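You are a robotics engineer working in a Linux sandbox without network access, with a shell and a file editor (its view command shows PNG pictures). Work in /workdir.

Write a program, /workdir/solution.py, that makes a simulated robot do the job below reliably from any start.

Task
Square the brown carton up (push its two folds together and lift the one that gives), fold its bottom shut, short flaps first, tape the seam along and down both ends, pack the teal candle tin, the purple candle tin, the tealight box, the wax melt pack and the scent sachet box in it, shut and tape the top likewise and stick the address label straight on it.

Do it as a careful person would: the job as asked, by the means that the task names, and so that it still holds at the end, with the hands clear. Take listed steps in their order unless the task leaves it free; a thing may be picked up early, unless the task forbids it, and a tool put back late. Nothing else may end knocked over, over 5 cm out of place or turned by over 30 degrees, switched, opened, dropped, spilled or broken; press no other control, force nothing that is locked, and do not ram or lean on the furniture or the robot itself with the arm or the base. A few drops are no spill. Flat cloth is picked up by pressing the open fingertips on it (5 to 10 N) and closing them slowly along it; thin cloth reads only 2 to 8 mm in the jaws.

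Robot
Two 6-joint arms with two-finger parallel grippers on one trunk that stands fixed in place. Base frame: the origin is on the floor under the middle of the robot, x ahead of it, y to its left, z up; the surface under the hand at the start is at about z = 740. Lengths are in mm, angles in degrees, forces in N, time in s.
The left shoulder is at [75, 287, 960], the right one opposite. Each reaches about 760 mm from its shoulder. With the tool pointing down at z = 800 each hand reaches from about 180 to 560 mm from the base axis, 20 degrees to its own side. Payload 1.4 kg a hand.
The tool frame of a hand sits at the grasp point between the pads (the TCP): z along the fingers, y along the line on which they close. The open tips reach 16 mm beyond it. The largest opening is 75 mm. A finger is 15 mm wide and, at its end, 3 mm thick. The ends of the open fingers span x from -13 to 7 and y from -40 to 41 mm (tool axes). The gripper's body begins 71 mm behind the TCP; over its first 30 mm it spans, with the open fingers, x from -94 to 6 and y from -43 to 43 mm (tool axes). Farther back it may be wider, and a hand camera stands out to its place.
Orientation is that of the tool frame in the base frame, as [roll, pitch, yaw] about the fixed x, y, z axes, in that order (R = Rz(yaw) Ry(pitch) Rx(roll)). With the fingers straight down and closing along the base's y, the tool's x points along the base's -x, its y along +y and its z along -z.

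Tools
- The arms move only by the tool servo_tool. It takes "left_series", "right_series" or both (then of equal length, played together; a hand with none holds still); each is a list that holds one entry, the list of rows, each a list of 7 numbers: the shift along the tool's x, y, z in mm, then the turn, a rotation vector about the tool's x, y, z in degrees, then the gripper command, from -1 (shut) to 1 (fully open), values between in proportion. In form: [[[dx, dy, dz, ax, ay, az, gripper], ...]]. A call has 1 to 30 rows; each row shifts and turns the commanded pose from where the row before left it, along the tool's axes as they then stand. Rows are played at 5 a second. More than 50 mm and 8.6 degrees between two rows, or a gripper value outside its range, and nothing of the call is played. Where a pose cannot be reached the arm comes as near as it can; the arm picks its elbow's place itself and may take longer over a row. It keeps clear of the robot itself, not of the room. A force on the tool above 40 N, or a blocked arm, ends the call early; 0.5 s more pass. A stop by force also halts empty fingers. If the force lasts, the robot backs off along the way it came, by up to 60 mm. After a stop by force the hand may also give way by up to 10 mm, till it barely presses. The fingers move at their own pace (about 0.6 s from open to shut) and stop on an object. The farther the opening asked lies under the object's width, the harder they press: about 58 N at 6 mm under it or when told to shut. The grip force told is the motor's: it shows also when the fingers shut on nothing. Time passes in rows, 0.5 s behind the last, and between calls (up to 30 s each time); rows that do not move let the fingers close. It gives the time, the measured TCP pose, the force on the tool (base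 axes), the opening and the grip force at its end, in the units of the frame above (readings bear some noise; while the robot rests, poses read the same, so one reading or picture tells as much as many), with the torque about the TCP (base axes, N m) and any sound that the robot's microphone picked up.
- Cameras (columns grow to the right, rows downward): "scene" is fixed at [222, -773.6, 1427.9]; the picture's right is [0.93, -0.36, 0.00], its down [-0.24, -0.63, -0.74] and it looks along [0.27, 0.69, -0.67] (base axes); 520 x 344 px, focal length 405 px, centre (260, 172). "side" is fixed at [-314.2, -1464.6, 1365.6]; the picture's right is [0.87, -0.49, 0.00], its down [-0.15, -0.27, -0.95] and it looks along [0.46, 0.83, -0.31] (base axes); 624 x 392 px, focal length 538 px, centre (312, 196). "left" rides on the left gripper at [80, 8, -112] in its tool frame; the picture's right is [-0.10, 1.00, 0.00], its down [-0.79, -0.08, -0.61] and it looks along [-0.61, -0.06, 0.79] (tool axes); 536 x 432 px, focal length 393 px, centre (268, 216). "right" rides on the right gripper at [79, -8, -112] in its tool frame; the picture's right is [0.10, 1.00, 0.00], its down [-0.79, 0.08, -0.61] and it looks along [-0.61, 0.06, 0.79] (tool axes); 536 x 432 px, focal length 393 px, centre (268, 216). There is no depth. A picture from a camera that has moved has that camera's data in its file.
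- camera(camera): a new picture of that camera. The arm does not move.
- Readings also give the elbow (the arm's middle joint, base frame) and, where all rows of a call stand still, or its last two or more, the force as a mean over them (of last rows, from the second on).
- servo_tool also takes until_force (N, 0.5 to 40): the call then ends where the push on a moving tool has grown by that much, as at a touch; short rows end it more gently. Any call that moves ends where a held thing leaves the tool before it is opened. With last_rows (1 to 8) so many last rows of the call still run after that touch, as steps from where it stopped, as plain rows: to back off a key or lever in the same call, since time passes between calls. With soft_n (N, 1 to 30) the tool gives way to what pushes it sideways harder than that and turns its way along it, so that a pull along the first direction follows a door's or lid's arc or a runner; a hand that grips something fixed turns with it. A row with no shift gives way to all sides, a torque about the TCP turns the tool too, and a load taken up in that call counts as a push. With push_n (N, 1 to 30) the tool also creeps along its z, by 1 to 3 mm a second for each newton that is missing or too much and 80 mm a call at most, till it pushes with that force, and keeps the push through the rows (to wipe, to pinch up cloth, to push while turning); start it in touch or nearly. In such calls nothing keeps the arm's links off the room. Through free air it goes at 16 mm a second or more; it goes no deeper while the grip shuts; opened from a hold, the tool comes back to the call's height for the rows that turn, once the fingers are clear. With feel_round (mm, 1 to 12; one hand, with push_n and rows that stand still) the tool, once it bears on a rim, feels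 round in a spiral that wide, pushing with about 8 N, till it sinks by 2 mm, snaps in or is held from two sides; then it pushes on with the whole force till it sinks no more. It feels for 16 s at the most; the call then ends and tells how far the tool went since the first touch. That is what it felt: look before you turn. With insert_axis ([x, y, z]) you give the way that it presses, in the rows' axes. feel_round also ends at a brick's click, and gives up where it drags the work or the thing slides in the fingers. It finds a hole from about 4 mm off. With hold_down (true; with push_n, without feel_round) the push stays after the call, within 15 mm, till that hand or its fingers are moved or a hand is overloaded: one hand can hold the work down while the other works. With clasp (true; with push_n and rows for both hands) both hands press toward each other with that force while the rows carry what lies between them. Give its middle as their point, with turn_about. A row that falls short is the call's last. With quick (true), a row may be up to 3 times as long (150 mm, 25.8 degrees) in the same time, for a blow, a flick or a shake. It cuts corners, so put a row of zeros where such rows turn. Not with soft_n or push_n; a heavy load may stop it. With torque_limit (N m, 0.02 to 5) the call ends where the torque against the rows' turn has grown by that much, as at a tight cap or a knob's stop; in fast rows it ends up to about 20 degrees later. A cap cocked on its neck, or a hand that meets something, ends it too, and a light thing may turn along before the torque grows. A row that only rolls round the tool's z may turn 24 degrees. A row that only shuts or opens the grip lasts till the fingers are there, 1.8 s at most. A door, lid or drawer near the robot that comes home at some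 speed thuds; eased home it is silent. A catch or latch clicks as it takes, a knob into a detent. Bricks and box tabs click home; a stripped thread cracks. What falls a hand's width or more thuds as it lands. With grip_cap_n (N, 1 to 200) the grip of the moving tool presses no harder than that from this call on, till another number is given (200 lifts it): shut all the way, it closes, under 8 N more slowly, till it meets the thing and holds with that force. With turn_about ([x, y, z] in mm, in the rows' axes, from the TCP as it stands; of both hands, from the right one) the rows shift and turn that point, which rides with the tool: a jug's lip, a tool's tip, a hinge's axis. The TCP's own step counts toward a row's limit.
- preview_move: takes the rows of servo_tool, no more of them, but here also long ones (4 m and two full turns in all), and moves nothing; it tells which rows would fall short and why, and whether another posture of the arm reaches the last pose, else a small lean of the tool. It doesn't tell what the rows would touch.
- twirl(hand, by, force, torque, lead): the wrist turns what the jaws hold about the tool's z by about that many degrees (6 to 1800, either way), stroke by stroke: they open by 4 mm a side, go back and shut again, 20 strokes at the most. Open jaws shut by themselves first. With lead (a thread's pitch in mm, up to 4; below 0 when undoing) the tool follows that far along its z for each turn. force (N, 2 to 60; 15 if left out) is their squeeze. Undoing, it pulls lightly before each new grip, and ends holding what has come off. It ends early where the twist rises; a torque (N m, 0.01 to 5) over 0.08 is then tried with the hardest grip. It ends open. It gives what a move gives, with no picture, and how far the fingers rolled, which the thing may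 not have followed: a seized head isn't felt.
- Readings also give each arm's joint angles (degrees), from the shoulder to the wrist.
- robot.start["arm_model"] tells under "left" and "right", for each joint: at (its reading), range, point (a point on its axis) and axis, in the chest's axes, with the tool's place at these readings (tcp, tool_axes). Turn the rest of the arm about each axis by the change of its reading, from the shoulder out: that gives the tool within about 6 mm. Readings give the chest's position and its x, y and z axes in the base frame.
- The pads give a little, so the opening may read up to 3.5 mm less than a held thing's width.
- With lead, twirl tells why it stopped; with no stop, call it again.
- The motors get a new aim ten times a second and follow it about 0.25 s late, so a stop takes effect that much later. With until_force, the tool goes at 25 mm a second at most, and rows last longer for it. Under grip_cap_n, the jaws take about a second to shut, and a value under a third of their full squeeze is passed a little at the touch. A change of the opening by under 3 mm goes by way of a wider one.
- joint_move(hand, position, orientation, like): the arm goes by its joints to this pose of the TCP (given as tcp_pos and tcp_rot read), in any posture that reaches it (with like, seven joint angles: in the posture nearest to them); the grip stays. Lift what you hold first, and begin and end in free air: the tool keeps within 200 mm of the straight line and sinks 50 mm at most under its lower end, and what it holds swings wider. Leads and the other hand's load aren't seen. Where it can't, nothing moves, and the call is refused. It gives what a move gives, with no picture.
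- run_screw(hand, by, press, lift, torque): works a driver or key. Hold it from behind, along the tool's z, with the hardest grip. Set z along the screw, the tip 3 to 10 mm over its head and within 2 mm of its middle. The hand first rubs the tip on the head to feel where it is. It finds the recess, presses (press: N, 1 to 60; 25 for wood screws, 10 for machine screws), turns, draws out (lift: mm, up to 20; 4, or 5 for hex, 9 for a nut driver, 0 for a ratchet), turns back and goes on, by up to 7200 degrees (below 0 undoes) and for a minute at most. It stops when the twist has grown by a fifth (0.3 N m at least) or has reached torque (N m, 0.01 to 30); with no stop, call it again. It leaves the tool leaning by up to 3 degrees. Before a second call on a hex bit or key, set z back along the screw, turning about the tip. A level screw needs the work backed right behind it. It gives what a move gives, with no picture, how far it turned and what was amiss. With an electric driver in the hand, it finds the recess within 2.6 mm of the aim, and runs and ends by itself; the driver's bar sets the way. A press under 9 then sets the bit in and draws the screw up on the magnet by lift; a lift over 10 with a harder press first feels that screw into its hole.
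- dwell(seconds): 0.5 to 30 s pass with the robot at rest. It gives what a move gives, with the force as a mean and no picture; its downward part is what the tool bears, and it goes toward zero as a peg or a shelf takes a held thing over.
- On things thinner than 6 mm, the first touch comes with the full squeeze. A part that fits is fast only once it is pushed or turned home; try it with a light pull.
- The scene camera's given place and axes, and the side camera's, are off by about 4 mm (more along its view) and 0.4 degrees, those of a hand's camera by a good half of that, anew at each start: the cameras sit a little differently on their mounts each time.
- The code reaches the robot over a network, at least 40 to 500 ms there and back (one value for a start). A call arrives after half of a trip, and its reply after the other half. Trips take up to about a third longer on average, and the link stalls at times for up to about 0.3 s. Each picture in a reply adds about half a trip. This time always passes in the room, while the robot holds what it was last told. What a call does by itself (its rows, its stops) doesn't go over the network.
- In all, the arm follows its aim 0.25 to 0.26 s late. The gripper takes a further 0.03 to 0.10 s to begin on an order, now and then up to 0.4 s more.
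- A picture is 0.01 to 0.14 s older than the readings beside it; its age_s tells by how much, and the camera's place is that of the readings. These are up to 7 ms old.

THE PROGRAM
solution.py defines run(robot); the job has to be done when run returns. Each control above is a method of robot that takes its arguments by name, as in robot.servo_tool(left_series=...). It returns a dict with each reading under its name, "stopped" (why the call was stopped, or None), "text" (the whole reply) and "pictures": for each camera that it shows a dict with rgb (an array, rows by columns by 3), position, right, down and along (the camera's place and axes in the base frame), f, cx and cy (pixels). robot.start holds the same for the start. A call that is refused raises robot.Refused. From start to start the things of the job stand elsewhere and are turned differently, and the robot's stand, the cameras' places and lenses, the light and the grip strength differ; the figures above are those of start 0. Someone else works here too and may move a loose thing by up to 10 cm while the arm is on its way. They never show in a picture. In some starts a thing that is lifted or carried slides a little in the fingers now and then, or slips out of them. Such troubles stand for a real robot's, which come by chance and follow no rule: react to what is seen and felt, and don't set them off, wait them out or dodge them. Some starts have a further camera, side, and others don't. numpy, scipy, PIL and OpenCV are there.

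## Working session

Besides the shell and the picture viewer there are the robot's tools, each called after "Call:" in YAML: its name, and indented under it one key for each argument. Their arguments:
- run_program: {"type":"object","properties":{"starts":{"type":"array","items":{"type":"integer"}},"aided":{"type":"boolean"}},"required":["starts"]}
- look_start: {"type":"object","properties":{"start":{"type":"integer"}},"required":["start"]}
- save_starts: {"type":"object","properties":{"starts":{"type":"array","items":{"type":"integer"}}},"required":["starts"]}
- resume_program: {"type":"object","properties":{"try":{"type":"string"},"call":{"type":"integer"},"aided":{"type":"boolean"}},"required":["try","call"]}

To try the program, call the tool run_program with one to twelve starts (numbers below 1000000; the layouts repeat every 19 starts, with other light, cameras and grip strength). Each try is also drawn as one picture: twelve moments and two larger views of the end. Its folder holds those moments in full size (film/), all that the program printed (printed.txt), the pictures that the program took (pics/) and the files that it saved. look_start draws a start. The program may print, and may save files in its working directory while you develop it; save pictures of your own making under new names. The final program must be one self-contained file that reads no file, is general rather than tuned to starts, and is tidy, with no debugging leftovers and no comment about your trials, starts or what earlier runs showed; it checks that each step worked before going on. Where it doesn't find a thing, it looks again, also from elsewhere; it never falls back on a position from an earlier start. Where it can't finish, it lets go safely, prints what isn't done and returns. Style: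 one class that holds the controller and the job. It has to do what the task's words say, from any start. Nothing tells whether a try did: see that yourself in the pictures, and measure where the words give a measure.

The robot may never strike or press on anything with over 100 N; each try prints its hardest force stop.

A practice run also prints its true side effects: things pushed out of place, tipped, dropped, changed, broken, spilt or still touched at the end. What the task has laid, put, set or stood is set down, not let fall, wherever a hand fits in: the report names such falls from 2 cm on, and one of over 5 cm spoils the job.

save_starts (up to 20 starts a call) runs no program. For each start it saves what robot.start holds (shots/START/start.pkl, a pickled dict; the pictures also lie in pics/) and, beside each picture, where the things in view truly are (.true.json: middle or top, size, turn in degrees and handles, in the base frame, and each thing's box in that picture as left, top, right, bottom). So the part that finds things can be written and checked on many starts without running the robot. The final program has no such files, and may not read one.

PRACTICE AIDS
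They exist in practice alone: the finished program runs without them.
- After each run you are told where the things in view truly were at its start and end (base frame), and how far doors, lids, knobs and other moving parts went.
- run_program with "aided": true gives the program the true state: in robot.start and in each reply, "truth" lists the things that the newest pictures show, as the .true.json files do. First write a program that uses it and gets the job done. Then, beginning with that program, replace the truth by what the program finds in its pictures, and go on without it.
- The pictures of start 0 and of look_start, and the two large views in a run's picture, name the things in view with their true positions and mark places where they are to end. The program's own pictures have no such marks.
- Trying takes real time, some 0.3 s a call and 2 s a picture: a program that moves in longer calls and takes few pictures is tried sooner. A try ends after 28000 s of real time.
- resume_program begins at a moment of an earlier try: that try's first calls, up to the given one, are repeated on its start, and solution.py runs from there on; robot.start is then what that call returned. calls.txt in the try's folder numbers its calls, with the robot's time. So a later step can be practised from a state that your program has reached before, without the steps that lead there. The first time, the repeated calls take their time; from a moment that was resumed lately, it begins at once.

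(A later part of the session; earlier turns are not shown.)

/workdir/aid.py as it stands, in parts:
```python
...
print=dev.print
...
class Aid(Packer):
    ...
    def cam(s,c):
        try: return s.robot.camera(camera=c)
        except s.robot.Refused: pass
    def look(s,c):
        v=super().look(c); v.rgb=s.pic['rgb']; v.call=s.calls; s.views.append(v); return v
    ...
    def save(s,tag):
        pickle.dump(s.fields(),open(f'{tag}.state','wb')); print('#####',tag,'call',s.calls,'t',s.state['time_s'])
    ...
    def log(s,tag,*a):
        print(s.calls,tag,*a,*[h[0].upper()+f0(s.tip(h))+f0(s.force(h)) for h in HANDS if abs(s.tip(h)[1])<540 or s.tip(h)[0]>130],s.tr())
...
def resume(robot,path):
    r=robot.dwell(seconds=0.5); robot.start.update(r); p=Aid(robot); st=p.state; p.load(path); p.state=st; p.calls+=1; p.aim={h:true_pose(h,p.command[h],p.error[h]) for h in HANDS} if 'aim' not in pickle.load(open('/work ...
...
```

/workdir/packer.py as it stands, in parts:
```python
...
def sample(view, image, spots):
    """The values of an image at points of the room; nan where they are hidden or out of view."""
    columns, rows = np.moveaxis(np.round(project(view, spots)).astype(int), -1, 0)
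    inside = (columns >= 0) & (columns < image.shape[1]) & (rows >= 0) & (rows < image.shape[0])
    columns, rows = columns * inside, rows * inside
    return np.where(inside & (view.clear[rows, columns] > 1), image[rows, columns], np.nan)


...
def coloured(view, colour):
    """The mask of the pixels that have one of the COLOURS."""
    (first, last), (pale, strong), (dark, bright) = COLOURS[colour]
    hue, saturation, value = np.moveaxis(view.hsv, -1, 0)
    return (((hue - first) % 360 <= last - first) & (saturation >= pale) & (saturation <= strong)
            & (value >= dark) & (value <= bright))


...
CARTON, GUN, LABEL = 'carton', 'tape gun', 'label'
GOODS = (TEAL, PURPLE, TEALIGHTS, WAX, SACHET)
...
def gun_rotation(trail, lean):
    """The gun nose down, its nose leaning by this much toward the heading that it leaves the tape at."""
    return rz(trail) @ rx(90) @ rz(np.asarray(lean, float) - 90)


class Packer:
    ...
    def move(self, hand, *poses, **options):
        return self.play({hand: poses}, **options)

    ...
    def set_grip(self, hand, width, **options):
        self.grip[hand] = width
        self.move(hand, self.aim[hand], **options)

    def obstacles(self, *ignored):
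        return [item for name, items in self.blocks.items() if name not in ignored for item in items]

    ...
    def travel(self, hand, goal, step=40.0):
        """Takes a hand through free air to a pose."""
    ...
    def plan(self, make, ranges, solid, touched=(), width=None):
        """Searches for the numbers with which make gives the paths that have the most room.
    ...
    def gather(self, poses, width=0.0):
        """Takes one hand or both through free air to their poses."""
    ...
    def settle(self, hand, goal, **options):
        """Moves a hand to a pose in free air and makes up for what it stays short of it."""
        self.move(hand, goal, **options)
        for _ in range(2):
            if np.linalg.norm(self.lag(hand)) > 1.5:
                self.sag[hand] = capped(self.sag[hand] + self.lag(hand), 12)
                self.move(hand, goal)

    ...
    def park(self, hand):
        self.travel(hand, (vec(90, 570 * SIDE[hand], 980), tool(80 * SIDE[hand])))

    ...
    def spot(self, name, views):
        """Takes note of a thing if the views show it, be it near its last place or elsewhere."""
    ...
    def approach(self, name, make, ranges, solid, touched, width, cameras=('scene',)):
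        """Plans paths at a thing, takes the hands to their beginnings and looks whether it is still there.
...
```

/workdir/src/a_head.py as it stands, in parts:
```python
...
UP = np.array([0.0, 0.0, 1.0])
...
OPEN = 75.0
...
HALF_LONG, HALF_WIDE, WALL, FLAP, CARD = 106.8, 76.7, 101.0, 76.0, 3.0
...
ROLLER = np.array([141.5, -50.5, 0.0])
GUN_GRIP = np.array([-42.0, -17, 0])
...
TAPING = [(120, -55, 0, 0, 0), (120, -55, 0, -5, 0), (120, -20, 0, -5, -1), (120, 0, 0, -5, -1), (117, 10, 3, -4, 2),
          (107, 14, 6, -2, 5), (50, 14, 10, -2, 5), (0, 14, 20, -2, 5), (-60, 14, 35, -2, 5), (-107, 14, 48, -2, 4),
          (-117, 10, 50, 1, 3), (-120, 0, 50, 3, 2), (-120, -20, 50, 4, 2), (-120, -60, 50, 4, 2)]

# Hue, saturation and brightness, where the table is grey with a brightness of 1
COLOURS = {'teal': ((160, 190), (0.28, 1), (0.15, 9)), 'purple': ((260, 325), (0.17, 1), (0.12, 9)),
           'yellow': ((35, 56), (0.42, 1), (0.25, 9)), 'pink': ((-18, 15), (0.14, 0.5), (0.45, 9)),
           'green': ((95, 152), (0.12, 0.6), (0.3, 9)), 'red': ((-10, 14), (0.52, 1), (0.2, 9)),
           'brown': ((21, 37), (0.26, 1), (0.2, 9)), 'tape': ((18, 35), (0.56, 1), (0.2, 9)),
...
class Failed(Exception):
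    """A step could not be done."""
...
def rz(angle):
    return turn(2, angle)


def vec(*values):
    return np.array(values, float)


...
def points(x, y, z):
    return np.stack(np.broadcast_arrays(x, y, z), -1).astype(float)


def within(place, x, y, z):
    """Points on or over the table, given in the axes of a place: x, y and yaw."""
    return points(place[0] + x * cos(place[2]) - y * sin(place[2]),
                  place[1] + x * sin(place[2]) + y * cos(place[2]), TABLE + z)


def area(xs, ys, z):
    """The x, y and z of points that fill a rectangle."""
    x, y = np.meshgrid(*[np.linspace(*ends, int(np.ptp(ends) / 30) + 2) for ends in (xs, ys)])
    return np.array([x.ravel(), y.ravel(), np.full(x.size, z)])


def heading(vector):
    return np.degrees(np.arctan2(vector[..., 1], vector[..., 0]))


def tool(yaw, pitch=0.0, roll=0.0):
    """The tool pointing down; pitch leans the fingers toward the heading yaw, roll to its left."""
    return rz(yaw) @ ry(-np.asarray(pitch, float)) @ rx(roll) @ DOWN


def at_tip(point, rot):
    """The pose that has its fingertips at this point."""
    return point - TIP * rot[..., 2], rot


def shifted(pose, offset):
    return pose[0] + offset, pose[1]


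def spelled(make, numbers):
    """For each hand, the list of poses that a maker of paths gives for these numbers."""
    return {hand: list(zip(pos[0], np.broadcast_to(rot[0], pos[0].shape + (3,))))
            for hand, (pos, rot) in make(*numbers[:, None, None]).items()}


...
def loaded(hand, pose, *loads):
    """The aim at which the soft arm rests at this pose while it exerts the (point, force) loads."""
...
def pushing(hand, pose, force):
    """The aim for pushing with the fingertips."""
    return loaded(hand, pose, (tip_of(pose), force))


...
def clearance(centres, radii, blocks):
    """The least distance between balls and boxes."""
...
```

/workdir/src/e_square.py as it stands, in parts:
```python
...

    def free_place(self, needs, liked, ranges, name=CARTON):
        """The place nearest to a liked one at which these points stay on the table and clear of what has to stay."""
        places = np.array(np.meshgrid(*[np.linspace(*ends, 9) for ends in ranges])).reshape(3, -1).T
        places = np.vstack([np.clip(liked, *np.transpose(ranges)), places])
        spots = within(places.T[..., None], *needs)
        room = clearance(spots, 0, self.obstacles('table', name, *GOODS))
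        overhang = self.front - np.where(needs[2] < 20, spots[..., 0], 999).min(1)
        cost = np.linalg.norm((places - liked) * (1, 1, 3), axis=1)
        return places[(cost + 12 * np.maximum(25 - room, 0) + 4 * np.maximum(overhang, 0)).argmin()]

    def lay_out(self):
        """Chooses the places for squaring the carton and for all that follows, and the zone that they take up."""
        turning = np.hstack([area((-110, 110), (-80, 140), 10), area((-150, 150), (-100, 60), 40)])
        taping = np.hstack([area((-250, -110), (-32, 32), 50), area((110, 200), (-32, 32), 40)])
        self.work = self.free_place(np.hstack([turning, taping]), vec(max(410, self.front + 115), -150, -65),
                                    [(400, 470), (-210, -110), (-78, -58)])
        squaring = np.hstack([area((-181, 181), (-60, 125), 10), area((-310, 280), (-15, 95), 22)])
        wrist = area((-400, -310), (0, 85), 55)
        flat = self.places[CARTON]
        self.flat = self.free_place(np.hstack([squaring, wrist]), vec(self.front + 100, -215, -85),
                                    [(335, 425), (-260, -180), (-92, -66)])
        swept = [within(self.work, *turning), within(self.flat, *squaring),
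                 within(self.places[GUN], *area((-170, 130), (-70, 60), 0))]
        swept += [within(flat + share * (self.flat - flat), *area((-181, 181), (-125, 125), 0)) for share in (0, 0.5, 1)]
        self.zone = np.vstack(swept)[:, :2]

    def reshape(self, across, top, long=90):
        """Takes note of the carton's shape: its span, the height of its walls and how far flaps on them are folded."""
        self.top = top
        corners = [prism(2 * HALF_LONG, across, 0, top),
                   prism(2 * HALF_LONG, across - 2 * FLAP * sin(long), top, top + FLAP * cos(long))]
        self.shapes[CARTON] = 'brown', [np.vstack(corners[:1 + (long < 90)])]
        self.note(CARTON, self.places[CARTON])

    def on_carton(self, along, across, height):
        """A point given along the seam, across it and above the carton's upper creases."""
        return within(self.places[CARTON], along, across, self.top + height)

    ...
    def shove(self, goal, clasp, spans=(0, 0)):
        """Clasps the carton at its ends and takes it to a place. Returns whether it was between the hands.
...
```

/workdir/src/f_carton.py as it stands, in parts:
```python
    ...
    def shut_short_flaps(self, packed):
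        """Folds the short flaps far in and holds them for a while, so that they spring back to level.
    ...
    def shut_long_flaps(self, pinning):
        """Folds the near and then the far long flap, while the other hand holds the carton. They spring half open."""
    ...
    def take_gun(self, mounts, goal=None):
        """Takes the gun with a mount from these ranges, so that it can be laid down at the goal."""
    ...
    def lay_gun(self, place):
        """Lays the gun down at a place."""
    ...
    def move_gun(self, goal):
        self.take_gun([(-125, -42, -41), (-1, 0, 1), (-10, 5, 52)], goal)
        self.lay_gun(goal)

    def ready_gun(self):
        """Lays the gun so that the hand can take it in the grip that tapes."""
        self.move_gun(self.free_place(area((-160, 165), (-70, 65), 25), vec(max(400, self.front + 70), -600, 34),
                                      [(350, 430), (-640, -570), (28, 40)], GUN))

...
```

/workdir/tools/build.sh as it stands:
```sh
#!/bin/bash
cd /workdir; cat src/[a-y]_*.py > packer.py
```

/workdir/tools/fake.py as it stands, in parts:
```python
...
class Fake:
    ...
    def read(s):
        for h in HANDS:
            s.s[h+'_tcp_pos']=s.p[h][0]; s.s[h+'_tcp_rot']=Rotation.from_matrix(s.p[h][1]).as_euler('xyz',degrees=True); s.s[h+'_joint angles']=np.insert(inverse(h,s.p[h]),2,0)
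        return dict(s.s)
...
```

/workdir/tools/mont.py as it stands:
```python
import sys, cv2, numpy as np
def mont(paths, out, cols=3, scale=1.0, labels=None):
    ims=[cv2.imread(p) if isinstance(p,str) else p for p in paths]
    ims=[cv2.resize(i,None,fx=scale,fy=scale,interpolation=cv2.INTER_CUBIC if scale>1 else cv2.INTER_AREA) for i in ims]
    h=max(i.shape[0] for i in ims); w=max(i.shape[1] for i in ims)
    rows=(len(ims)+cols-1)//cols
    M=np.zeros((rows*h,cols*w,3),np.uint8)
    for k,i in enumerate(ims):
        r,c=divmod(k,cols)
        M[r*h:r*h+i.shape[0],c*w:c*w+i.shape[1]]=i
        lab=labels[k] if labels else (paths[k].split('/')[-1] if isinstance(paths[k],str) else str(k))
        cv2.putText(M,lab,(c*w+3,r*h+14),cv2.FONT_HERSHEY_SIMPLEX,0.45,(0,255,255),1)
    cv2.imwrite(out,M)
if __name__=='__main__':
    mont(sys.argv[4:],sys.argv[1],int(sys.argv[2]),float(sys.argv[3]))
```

View /workdir/view/a.png

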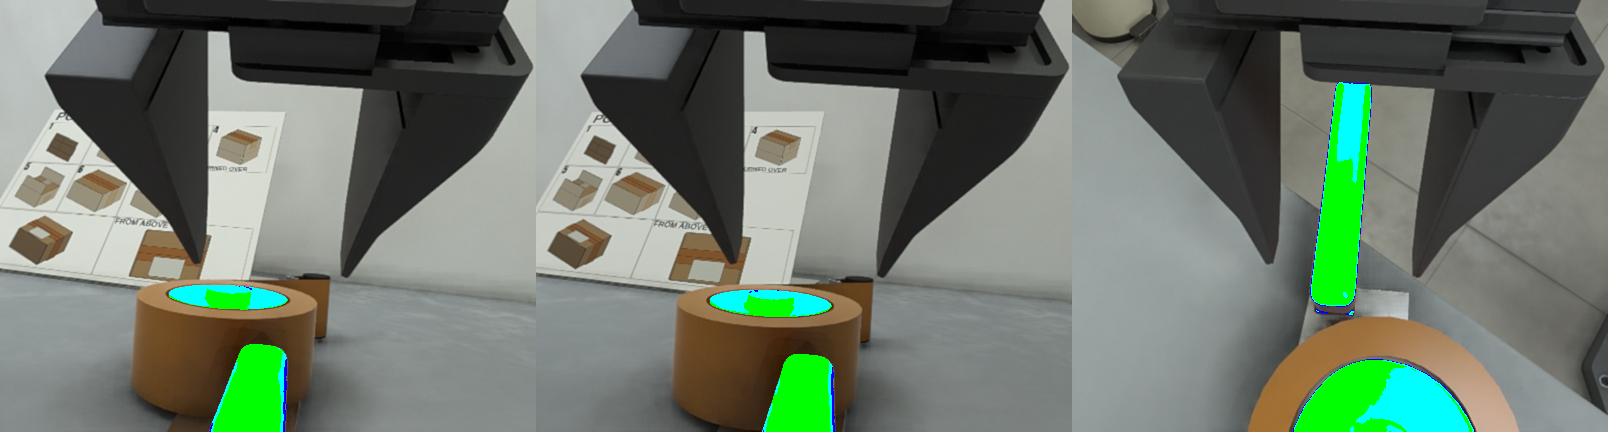

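```bash
cd /workdir; python3 - <<'E'
s=open('src/a_head.py').read()
s=s.replace("'red': ((-10, 14), (0.52, 1), (0.2, 9))","'red': ((-10, 14), (0.36, 1), (0.2, 9))")
s=s.replace('''def heading(''','''def filled(rows, count):
    """Rows of numbers with count steps from each to the next."""
    rows = np.array(rows, float)
    stops = np.linspace(0, len(rows) - 1, (len(rows) - 1) * count + 1)
    return np.array([np.interp(stops, np.arange(len(rows)), column) for column in rows.T]).T


def grid(liked, ranges):
    """A liked place, followed by places that fill the ranges of x, y and yaw."""
    places = np.array(np.meshgrid(*[np.linspace(*ends, 9) for ends in ranges])).reshape(3, -1).T
    return np.vstack([np.clip(liked, *np.transpose(ranges)), places])


def heading(''')
open('src/a_head.py','w').write(s)

s=open('src/e_square.py').read()
a=s.index('    def free_place'); b=s.index('        squaring = np.hstack')
s=s[:a]+'''    def free_place(self, name, needs, places):
        """The place nearest to the first one at which these points stay on the table and clear of what has to stay."""
        spots = within(places.T[..., None], *needs)
        room = clearance(spots, 0, self.obstacles('table', name, *GOODS))
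        overhang = self.front - np.where(needs[2] < 20, spots[..., 0], 999).min(1)
        cost = np.linalg.norm((places - places[0]) * (1, 1, 3), axis=1)
        return places[(cost + 12 * np.maximum(25 - room, 0) + 4 * np.maximum(overhang, 0)).argmin()]

    def lay_out(self):
        """Chooses the places for squaring the carton and for all that follows, and the zone that they take up."""
        turning = np.hstack([area((-100, 100), (-75, 140), 10), area((-150, 150), (-100, 60), 40)])
        taping = np.hstack([area((-220, -110), (-32, 32), 50), area((110, 200), (-32, 32), 40)])
        places = grid((max(410, self.front + 110), -125, 0), [(395, 460), (-230, -110), (-1, 1)])
        places[:, 2] += -56 + 0.11 * (places[:, 1] + 110)
        self.work = self.free_place(CARTON, np.hstack([turning, taping]), places)
'''+s[b:]
s=s.replace('''self.free_place(np.hstack([squaring, wrist]), vec(self.front + 100, -215, -85),
                                    [(335, 425), (-260, -180), (-92, -66)])''','''self.free_place(CARTON, np.hstack([squaring, wrist]),
                                    grid((self.front + 100, -215, -85), [(335, 425), (-260, -180), (-92, -66)]))''')
open('src/e_square.py','w').write(s)

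s=open('src/f_carton.py').read()
a=s.index('        self.move_gun(self.free_place'); 
s=s[:a]+'''        places = grid((max(400, self.front + 70), -600, 34), [(350, 430), (-640, -570), (28, 40)])
        self.move_gun(self.free_place(GUN, area((-160, 165), (-70, 65), 25), places))

    def taping(self, along, height, lean, push=0, press=0):
        """The aim that has the gun's roller at this point of the seam, where it exerts these forces."""
        yaw = self.places[CARTON][2]
        rot = gun_rotation(yaw, lean) @ tool(*self.mount[1:])
        roller = self.on_carton(along, 0, height)
        pose = roller - rot @ self.roller, rot
        return loaded('right', pose, (roller, rz(yaw) @ vec(push, 0, -press))) if push or press else pose

    def align_roller(self):
        """Finds with the left camera where the roller truly is, by the tape that runs round it."""
        self.roller = (ROLLER - GUN_GRIP) @ tool(*self.mount[1:])
        self.travel('right', self.taping(150, 25, 0))
        for _ in range(3):
            self.settle('right', self.taping(145, 20, 0))
            view = self.look('left')
            pos, rot = self.pose('right')
            spots = points(*np.meshgrid(np.arange(-35, 6, 5), -12, np.arange(-70, 71), indexing='ij'))[:, 0]
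            spots = pos + (self.roller + spots @ tool(*self.mount[1:])) @ rot.T
            taped = np.nan_to_num(sample(view, coloured(view, 'tape'), spots), nan=0.4).mean(0)
            marks = np.convolve(taped, [-1] * 10 + [1] * 48 + [-1] * 10, 'same')
            off = marks.argmax() - 70.5
            self.log('roller', off, marks.max().round(1))
            if marks.max() < 15:
                raise Slipped
            self.roller += vec(0, 0, off) @ tool(*self.mount[1:])
            if abs(off) < 4:
                return

    def roll(self, rows):
        """Leads the roller along rows of TAPING and steers it back to the seam after each."""
        across = rz(self.places[CARTON][2])[:, 1]
        for row in rows:
            if self.move('right', self.taping(*row), step=8):
                raise Failed('the tape gun was stopped')
            pos, rot = self.pose('right')
            off = (self.on_carton(0, 0, 0) - pos - rot @ self.roller) @ across
            self.sag['right'] += 0.6 * np.clip(off, -6, 6) * across
            self.log('roll', row.round(), off.round(1), ((pos + rot @ self.roller - self.on_carton(0, 0, 0)) @ rz(self.places[CARTON][2])).round())
            if 'snap' in self.state.get('heard', ''):
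                return True
        return False

    def hold_flaps(self):
        """Presses both long flaps down with the left hand's open fingers."""
        def make(pitch, along):
            return {'left': at_tip(self.on_carton(along, 0, vec(75, 20, 3)), tool(self.places[CARTON][2], pitch))}

        numbers = self.approach(CARTON, make, [(37, 40, 43), (-65, -60, -50)], lambda: self.obstacles(CARTON),
                                lambda: [], OPEN, ['left'])
        above, low, down = spelled(make, numbers)['left']
        self.settle('left', above)
        self.move('left', low, step=10)
        self.set_grip('left', 50)
        self.move('left', pushing('left', down, -6 * UP), pushing('left', down, -14 * UP), step=5)
        self.holding.add('left')
        self.reshape(2 * HALF_WIDE, self.top)
        self.spot(CARTON, [self.look('left')])
        self.log('down')
        return down

    def hold_aside(self, down):
        """Takes the left hand out of the gun's way, to press on the carton beside the seam."""
        path = [self.taping(*row[:3]) for row in filled(TAPING[6:] + CUTTING, 2)]

        def make(along, *stance):
            pos, rot = at_tip(self.on_carton(along, 60, 3 + np.zeros(len(path))), tool(*stance))
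            return {'left': (pos, rot), 'right': tuple(np.array(parts) + 0 * like for parts, like
                                                       in zip(zip(*path), (pos, rot)))}

        numbers, _ = self.plan(make, [(-85, -40, 50), (-110, -45, 30), (0, 25, 60), (-60, -25, 10)],
                               self.obstacles(CARTON), self.blocks[CARTON], 0)
        aside = spelled(make, numbers)['left'][0]
        back = -rz(self.places[CARTON][2])[:, 0]
        self.move('left', down, shifted(down, 22 * UP + 5 * back), shifted(down, 42 * UP + 30 * back), step=10)
        self.gather({'left': shifted(aside, 30 * UP)})
        self.move('left', aside, pushing('left', aside, -14 * UP), step=8)
        return aside

    def tape(self):
        """Tapes the seam: up the near end, along the top and down the far end, where the blade cuts the tape."""
        down = self.hold_flaps()
        self.take_gun([(-43, -42, -41), (179, 180, 181), (-16, -15, -14)])
        self.align_roller()
        self.settle('right', self.taping(145, -55, 0), step=15)
        self.roll(filled(TAPING[:7], 2))
        self.cam('left')
        self.holding.add('right')
        aside = self.hold_aside(down)
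        self.holding.remove('right')
        self.roll(filled(TAPING[6:], 2)[1:])
        self.cam('scene')
        self.roll(filled(TAPING[-1:] + CUTTING, 8)[1:])
        self.move('right', self.taping(-170, -55, 25), self.taping(-180, 30, 35), step=12)
        self.move('left', aside, shifted(aside, 50 * UP), step=15)
        self.holding.clear()
        self.log('taped')
        self.park('left')
        self.lay_gun(self.places[GUN])
'''
open('src/f_carton.py','w').write(s)
s=open('src/a_head.py').read()
s=s.replace("(-120, -60, 50, 4, 2)]\n","(-120, -60, 50, 4, 2)]\nCUTTING = [(-120, -60, 15, 4, 2)]\n")
open('src/a_head.py','w').write(s)
E
cat > solution.py <<'E'
import sys; sys.path.insert(0,'/workdir')
from aid import *
@main
def run(robot):
    p=resume(robot,'043_start17/squared'); p.work=vec(458,-125,-57.6)
    print(p.shove(p.work,(-35,35),(253,153))); p.reshape(2*HALF_WIDE,177,0); p.log('end')
    p.shut_short_flaps(False); p.shut_long_flaps(None); p.save('shut')
    p.ready_gun(); p.log('ready',p.places[GUN],p.err(GUN)); p.save('ready')
    p.tape(); p.cam('scene'); p.cam('side'); p.save('taped')
E
tools/build.sh
```

```text
(no output)
```

Call:
resume_program:
  try: "043_start17"
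  call: 147
  aided: true

```text
start 17: the program ran to its end; ended at 475 s after 93 calls; force stops 0; side effects: none; picture: runs/051_start17/film.png
truly, at the start (base frame, mm): brown carton middle [523.0, -275.0, 742.0], turned -90.0 degrees; candle tin middle [574.0, -93.0, 759.0], turned 18.0 degrees; brown carton inside top [478.0, -275.0, 818.0], turned -90.0 degrees; candle tin middle [519.0, 170.0, 759.0], turned 50.0 degrees; tealight box middle [378.0, 59.0, 758.0], turned 87.0 degrees; wax melt pack middle [459.0, -36.0, 752.0], turned -107.0 degrees; scent sachet box middle [629.0, 112.0, 751.0], turned 145.0 degrees; address label middle [666.0, -40.0, 815.0], turned -90.0 degrees; brown carton left bottom flap middle [438.0, -245.0, 748.0], turned to 0.0 degrees (shut 90.0, open 0.0); brown carton front bottom flap middle [434.0, -275.0, 742.0], turned to 0.0 degrees (shut 90.0, open 0.0); brown carton left wall middle [523.0, -245.0, 748.0], turned to 2.0 degrees (shut 90.0, open 0.0); brown carton back bottom flap middle [434.0, -425.0, 751.0], turned to 0.0 degrees (shut 90.0, open 0.0); brown carton left top flap middle [608.0, -245.0, 748.0], turned to 0.0 degrees (shut 90.0, open 0.0); brown carton right bottom flap middle [438.0, -455.0, 744.0], turned to -0.0 degrees (shut 90.0, open 0.0); brown carton back wall middle [523.0, -425.0, 751.0], turned to 178.0 degrees (shut 90.0, open 0.0); brown carton front top flap middle [612.0, -275.0, 742.0], turned to 0.0 degrees (shut 90.0, open 0.0)
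truly, at the end (base frame, mm): brown carton middle [508.0, -393.0, 742.0], turned -4.0 degrees; candle tin middle [564.0, 274.0, 759.0], turned 19.0 degrees; brown carton inside top [505.0, -437.0, 818.0], turned -4.0 degrees; candle tin middle [519.0, 170.0, 759.0], turned 50.0 degrees; tealight box middle [413.0, 164.0, 758.0], turned 160.0 degrees; wax melt pack middle [422.0, 262.0, 752.0], turned -14.0 degrees; scent sachet box middle [629.0, 112.0, 751.0], turned 145.0 degrees; address label middle [666.0, -40.0, 815.0], turned -90.0 degrees; brown carton left bottom flap middle [457.0, -474.0, 789.0], turned to -0.0 degrees (shut 90.0, open 0.0)
truly, parts that move: brown carton left bottom flap turns from 90 (shut) to 0 (open) degrees: 0 at the start, 0 to 8.8 on the way, -0 at the end; brown carton front bottom flap turns from 90 (shut) to 0 (open) degrees: 0 at the start, -4.2 to 1.1 on the way, 1.1 at the end; brown carton left wall turns from 90 (shut) to 0 (open) degrees: 2 at the start, 2 to 89.3 on the way, 35.4 at the end; brown carton back bottom flap turns from 90 (shut) to 0 (open) degrees: 0 at the start, -3.8 to 0 on the way, -0.3 at the end; brown carton left top flap turns from 90 (shut) to 0 (open) degrees: 0 at the start, 0 to 0 on the way, -0 at the end; brown carton right bottom flap turns from 90 (shut) to 0 (open) degrees: -0 at the start, -0 to 8.7 on the way, 0.8 at the end; brown carton back wall turns from 90 (shut) to 0 (open) degrees: 178 at the start, 90.7 to 178 on the way, 144.6 at the end; brown carton front top flap turns from 90 (shut) to 0 (open) degrees: 0 at the start, 0 to 1.3 on the way, 0.8 at the end
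EXC
```

```bash
cd /workdir; sed -E 's/ (kw|lw|rw|lbf|rbf)=-?[0-9]+//g' runs/051_start17/log.txt | cut -c1-190
```

```text
148 plan shove 1.00 [-0. 40.  1. 10. 36. -6. 34.] 0.1s
151 spot carton (421 -143 -86) moved (4 -17 -1) 1.00 0.78 err (-7 8 -0)
151 plan shove 1.00 [ 0. 45.  2. -1. 37. -4. 34.] 0.2s
154 spot carton (421 -142 -85) moved (-0 1 0) 1.00 0.62 err (-7 8 -0)
154 levels (0.0 0.0) L(377 -1 846)(-3 0 0) R(399 -293 846)(2 -1 1) C(428 -150 742)y-85t0
161 met (4.5 0.5) L(377 -42 776)(-2 9 6) R(397 -252 774)(1 -5 -0) C(429 -148 742)y-86t0
162 clasped -2.4 L(379 -43 777)(1 3 -0) R(396 -253 778)(0 -4 -1) C(428 -149 744)y-86t1
163 shoved -2.1 L(375 -59 908)(-4 6 3) R(489 -237 903)(-0 -5 1) C(404 -167 865)y-57t84
164 released L(349 -18 959)(0 0 -2) R(508 -273 962)(-4 1 -2) C(403 -167 866)y-54t90
True
164 end L(349 -18 959)(0 0 -2) R(508 -273 962)(-4 1 -2) C(403 -167 866)y-54t90
164 plan folding 0.31 [ 14. -17.  25. -18.  14.  21.  -4.  34. -11.] 0.9s
    why left slack 13@10 q[44. 50. 53. 62. 89. 23.]; solid 73 robot ball -1 moment 10; touched 3 1 ball -42 moment 10; gap 29@8
    why right slack 11@0 q[ 9. 33. 51. 72. 97. -6.]; solid 91 robot ball -1 moment 0; touched 3 5 ball -13 moment 10; gap 29@8
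167 spot carton FAILED
172 spot carton (459 -116 -53) moved (1 9 5) 0.63 1.31 err ?
172 plan folding 0.30 [ -1. -30.  25.  -5.  23.  37.   6.  17.  -3.] 1.1s
    why left slack 11@12 q[45. 46. 52. 60. 92. 14.]; solid 75 robot ball -1 moment 9; touched 4 1 ball -42 moment 10; gap 22@12
    why right slack 24@0 q[  4.  26.  66.  54.  74. -17.]; solid 95 robot ball -1 moment 0; touched 3 5 ball -15 moment 10; gap 22@12
175 spot carton (460 -121 -51) moved (1 -5 1) 0.63 0.77 err (-15 21 3)
194 held 40 L(429 -80 896)(-10 7 34) R(513 -186 871)(1 1 -0) C(403 -131 866)y-20t93 kbf=-4
196 let go L(417 -64 956)(4 -4 2) R(508 -177 956)(-2 -2 -2) C(463 -204 886)y4t103
196 plan folding 1.00 [  8.  -5.  34. -60. -61.  18.  20.  -4.   9.] 0.2s
199 spot carton FAILED
204 spot carton FAILED
209 spot carton FAILED
  sound 214 thud
215 spot carton FAILED
220 spot carton FAILED
225 spot carton FAILED
230 spot carton FAILED
235 spot carton FAILED
240 spot carton FAILED
Traceback (most recent call last):
  File "/workdir/packer.py", line 1033, in approach
    self.seek(name)
    ~~~~~~~~~^^^^^^
  File "/workdir/packer.py", line 1049, in seek
    raise Failed(f'the {name} is not to be found')
packer.Failed: the carton is not to be found
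```

```bash
cd /workdir; sed -n 8,22p runs/051_start17/log.txt | grep -v why| cut -c1-200; cd runs/051_start17; ls *.jpg | head -8; python3 ../../tools/mont.py ../../view/a.png 3 1.2 $(ls v*.jpg | sed -n 3,6p) film/04*.png film/05*.png
```

```text
163 shoved -2.1 L(375 -59 908)(-4 6 3) R(489 -237 903)(-0 -5 1) C(404 -167 865)y-57t84 lw=73 rw=73
164 released L(349 -18 959)(0 0 -2) R(508 -273 962)(-4 1 -2) C(403 -167 866)y-54t90 lw=72 rw=72
True
164 end L(349 -18 959)(0 0 -2) R(508 -273 962)(-4 1 -2) C(403 -167 866)y-54t90 lw=72 rw=72
164 plan folding 0.31 [ 14. -17.  25. -18.  14.  21.  -4.  34. -11.] 0.9s
167 spot carton FAILED
172 spot carton (459 -116 -53) moved (1 9 5) 0.63 1.31 err ?
172 plan folding 0.30 [ -1. -30.  25.  -5.  23.  37.   6.  17.  -3.] 1.1s
175 spot carton (460 -121 -51) moved (1 -5 1) 0.63 0.77 err (-15 21 3)
194 held 40 L(429 -80 896)(-10 7 34) R(513 -186 871)(1 1 -0) C(403 -131 866)y-20t93 kbf=-4 kw=172 lw=8 rw=8
196 let go L(417 -64 956)(4 -4 2) R(508 -177 956)(-2 -2 -2) C(463 -204 886)y4t103 kw=140 lw=40 rw=40
v151_scene.jpg
v154_scene.jpg
v167_scene.jpg
v169_right.jpg
v172_scene.jpg
v175_scene.jpg
v199_scene.jpg
v201_right.jpg
```

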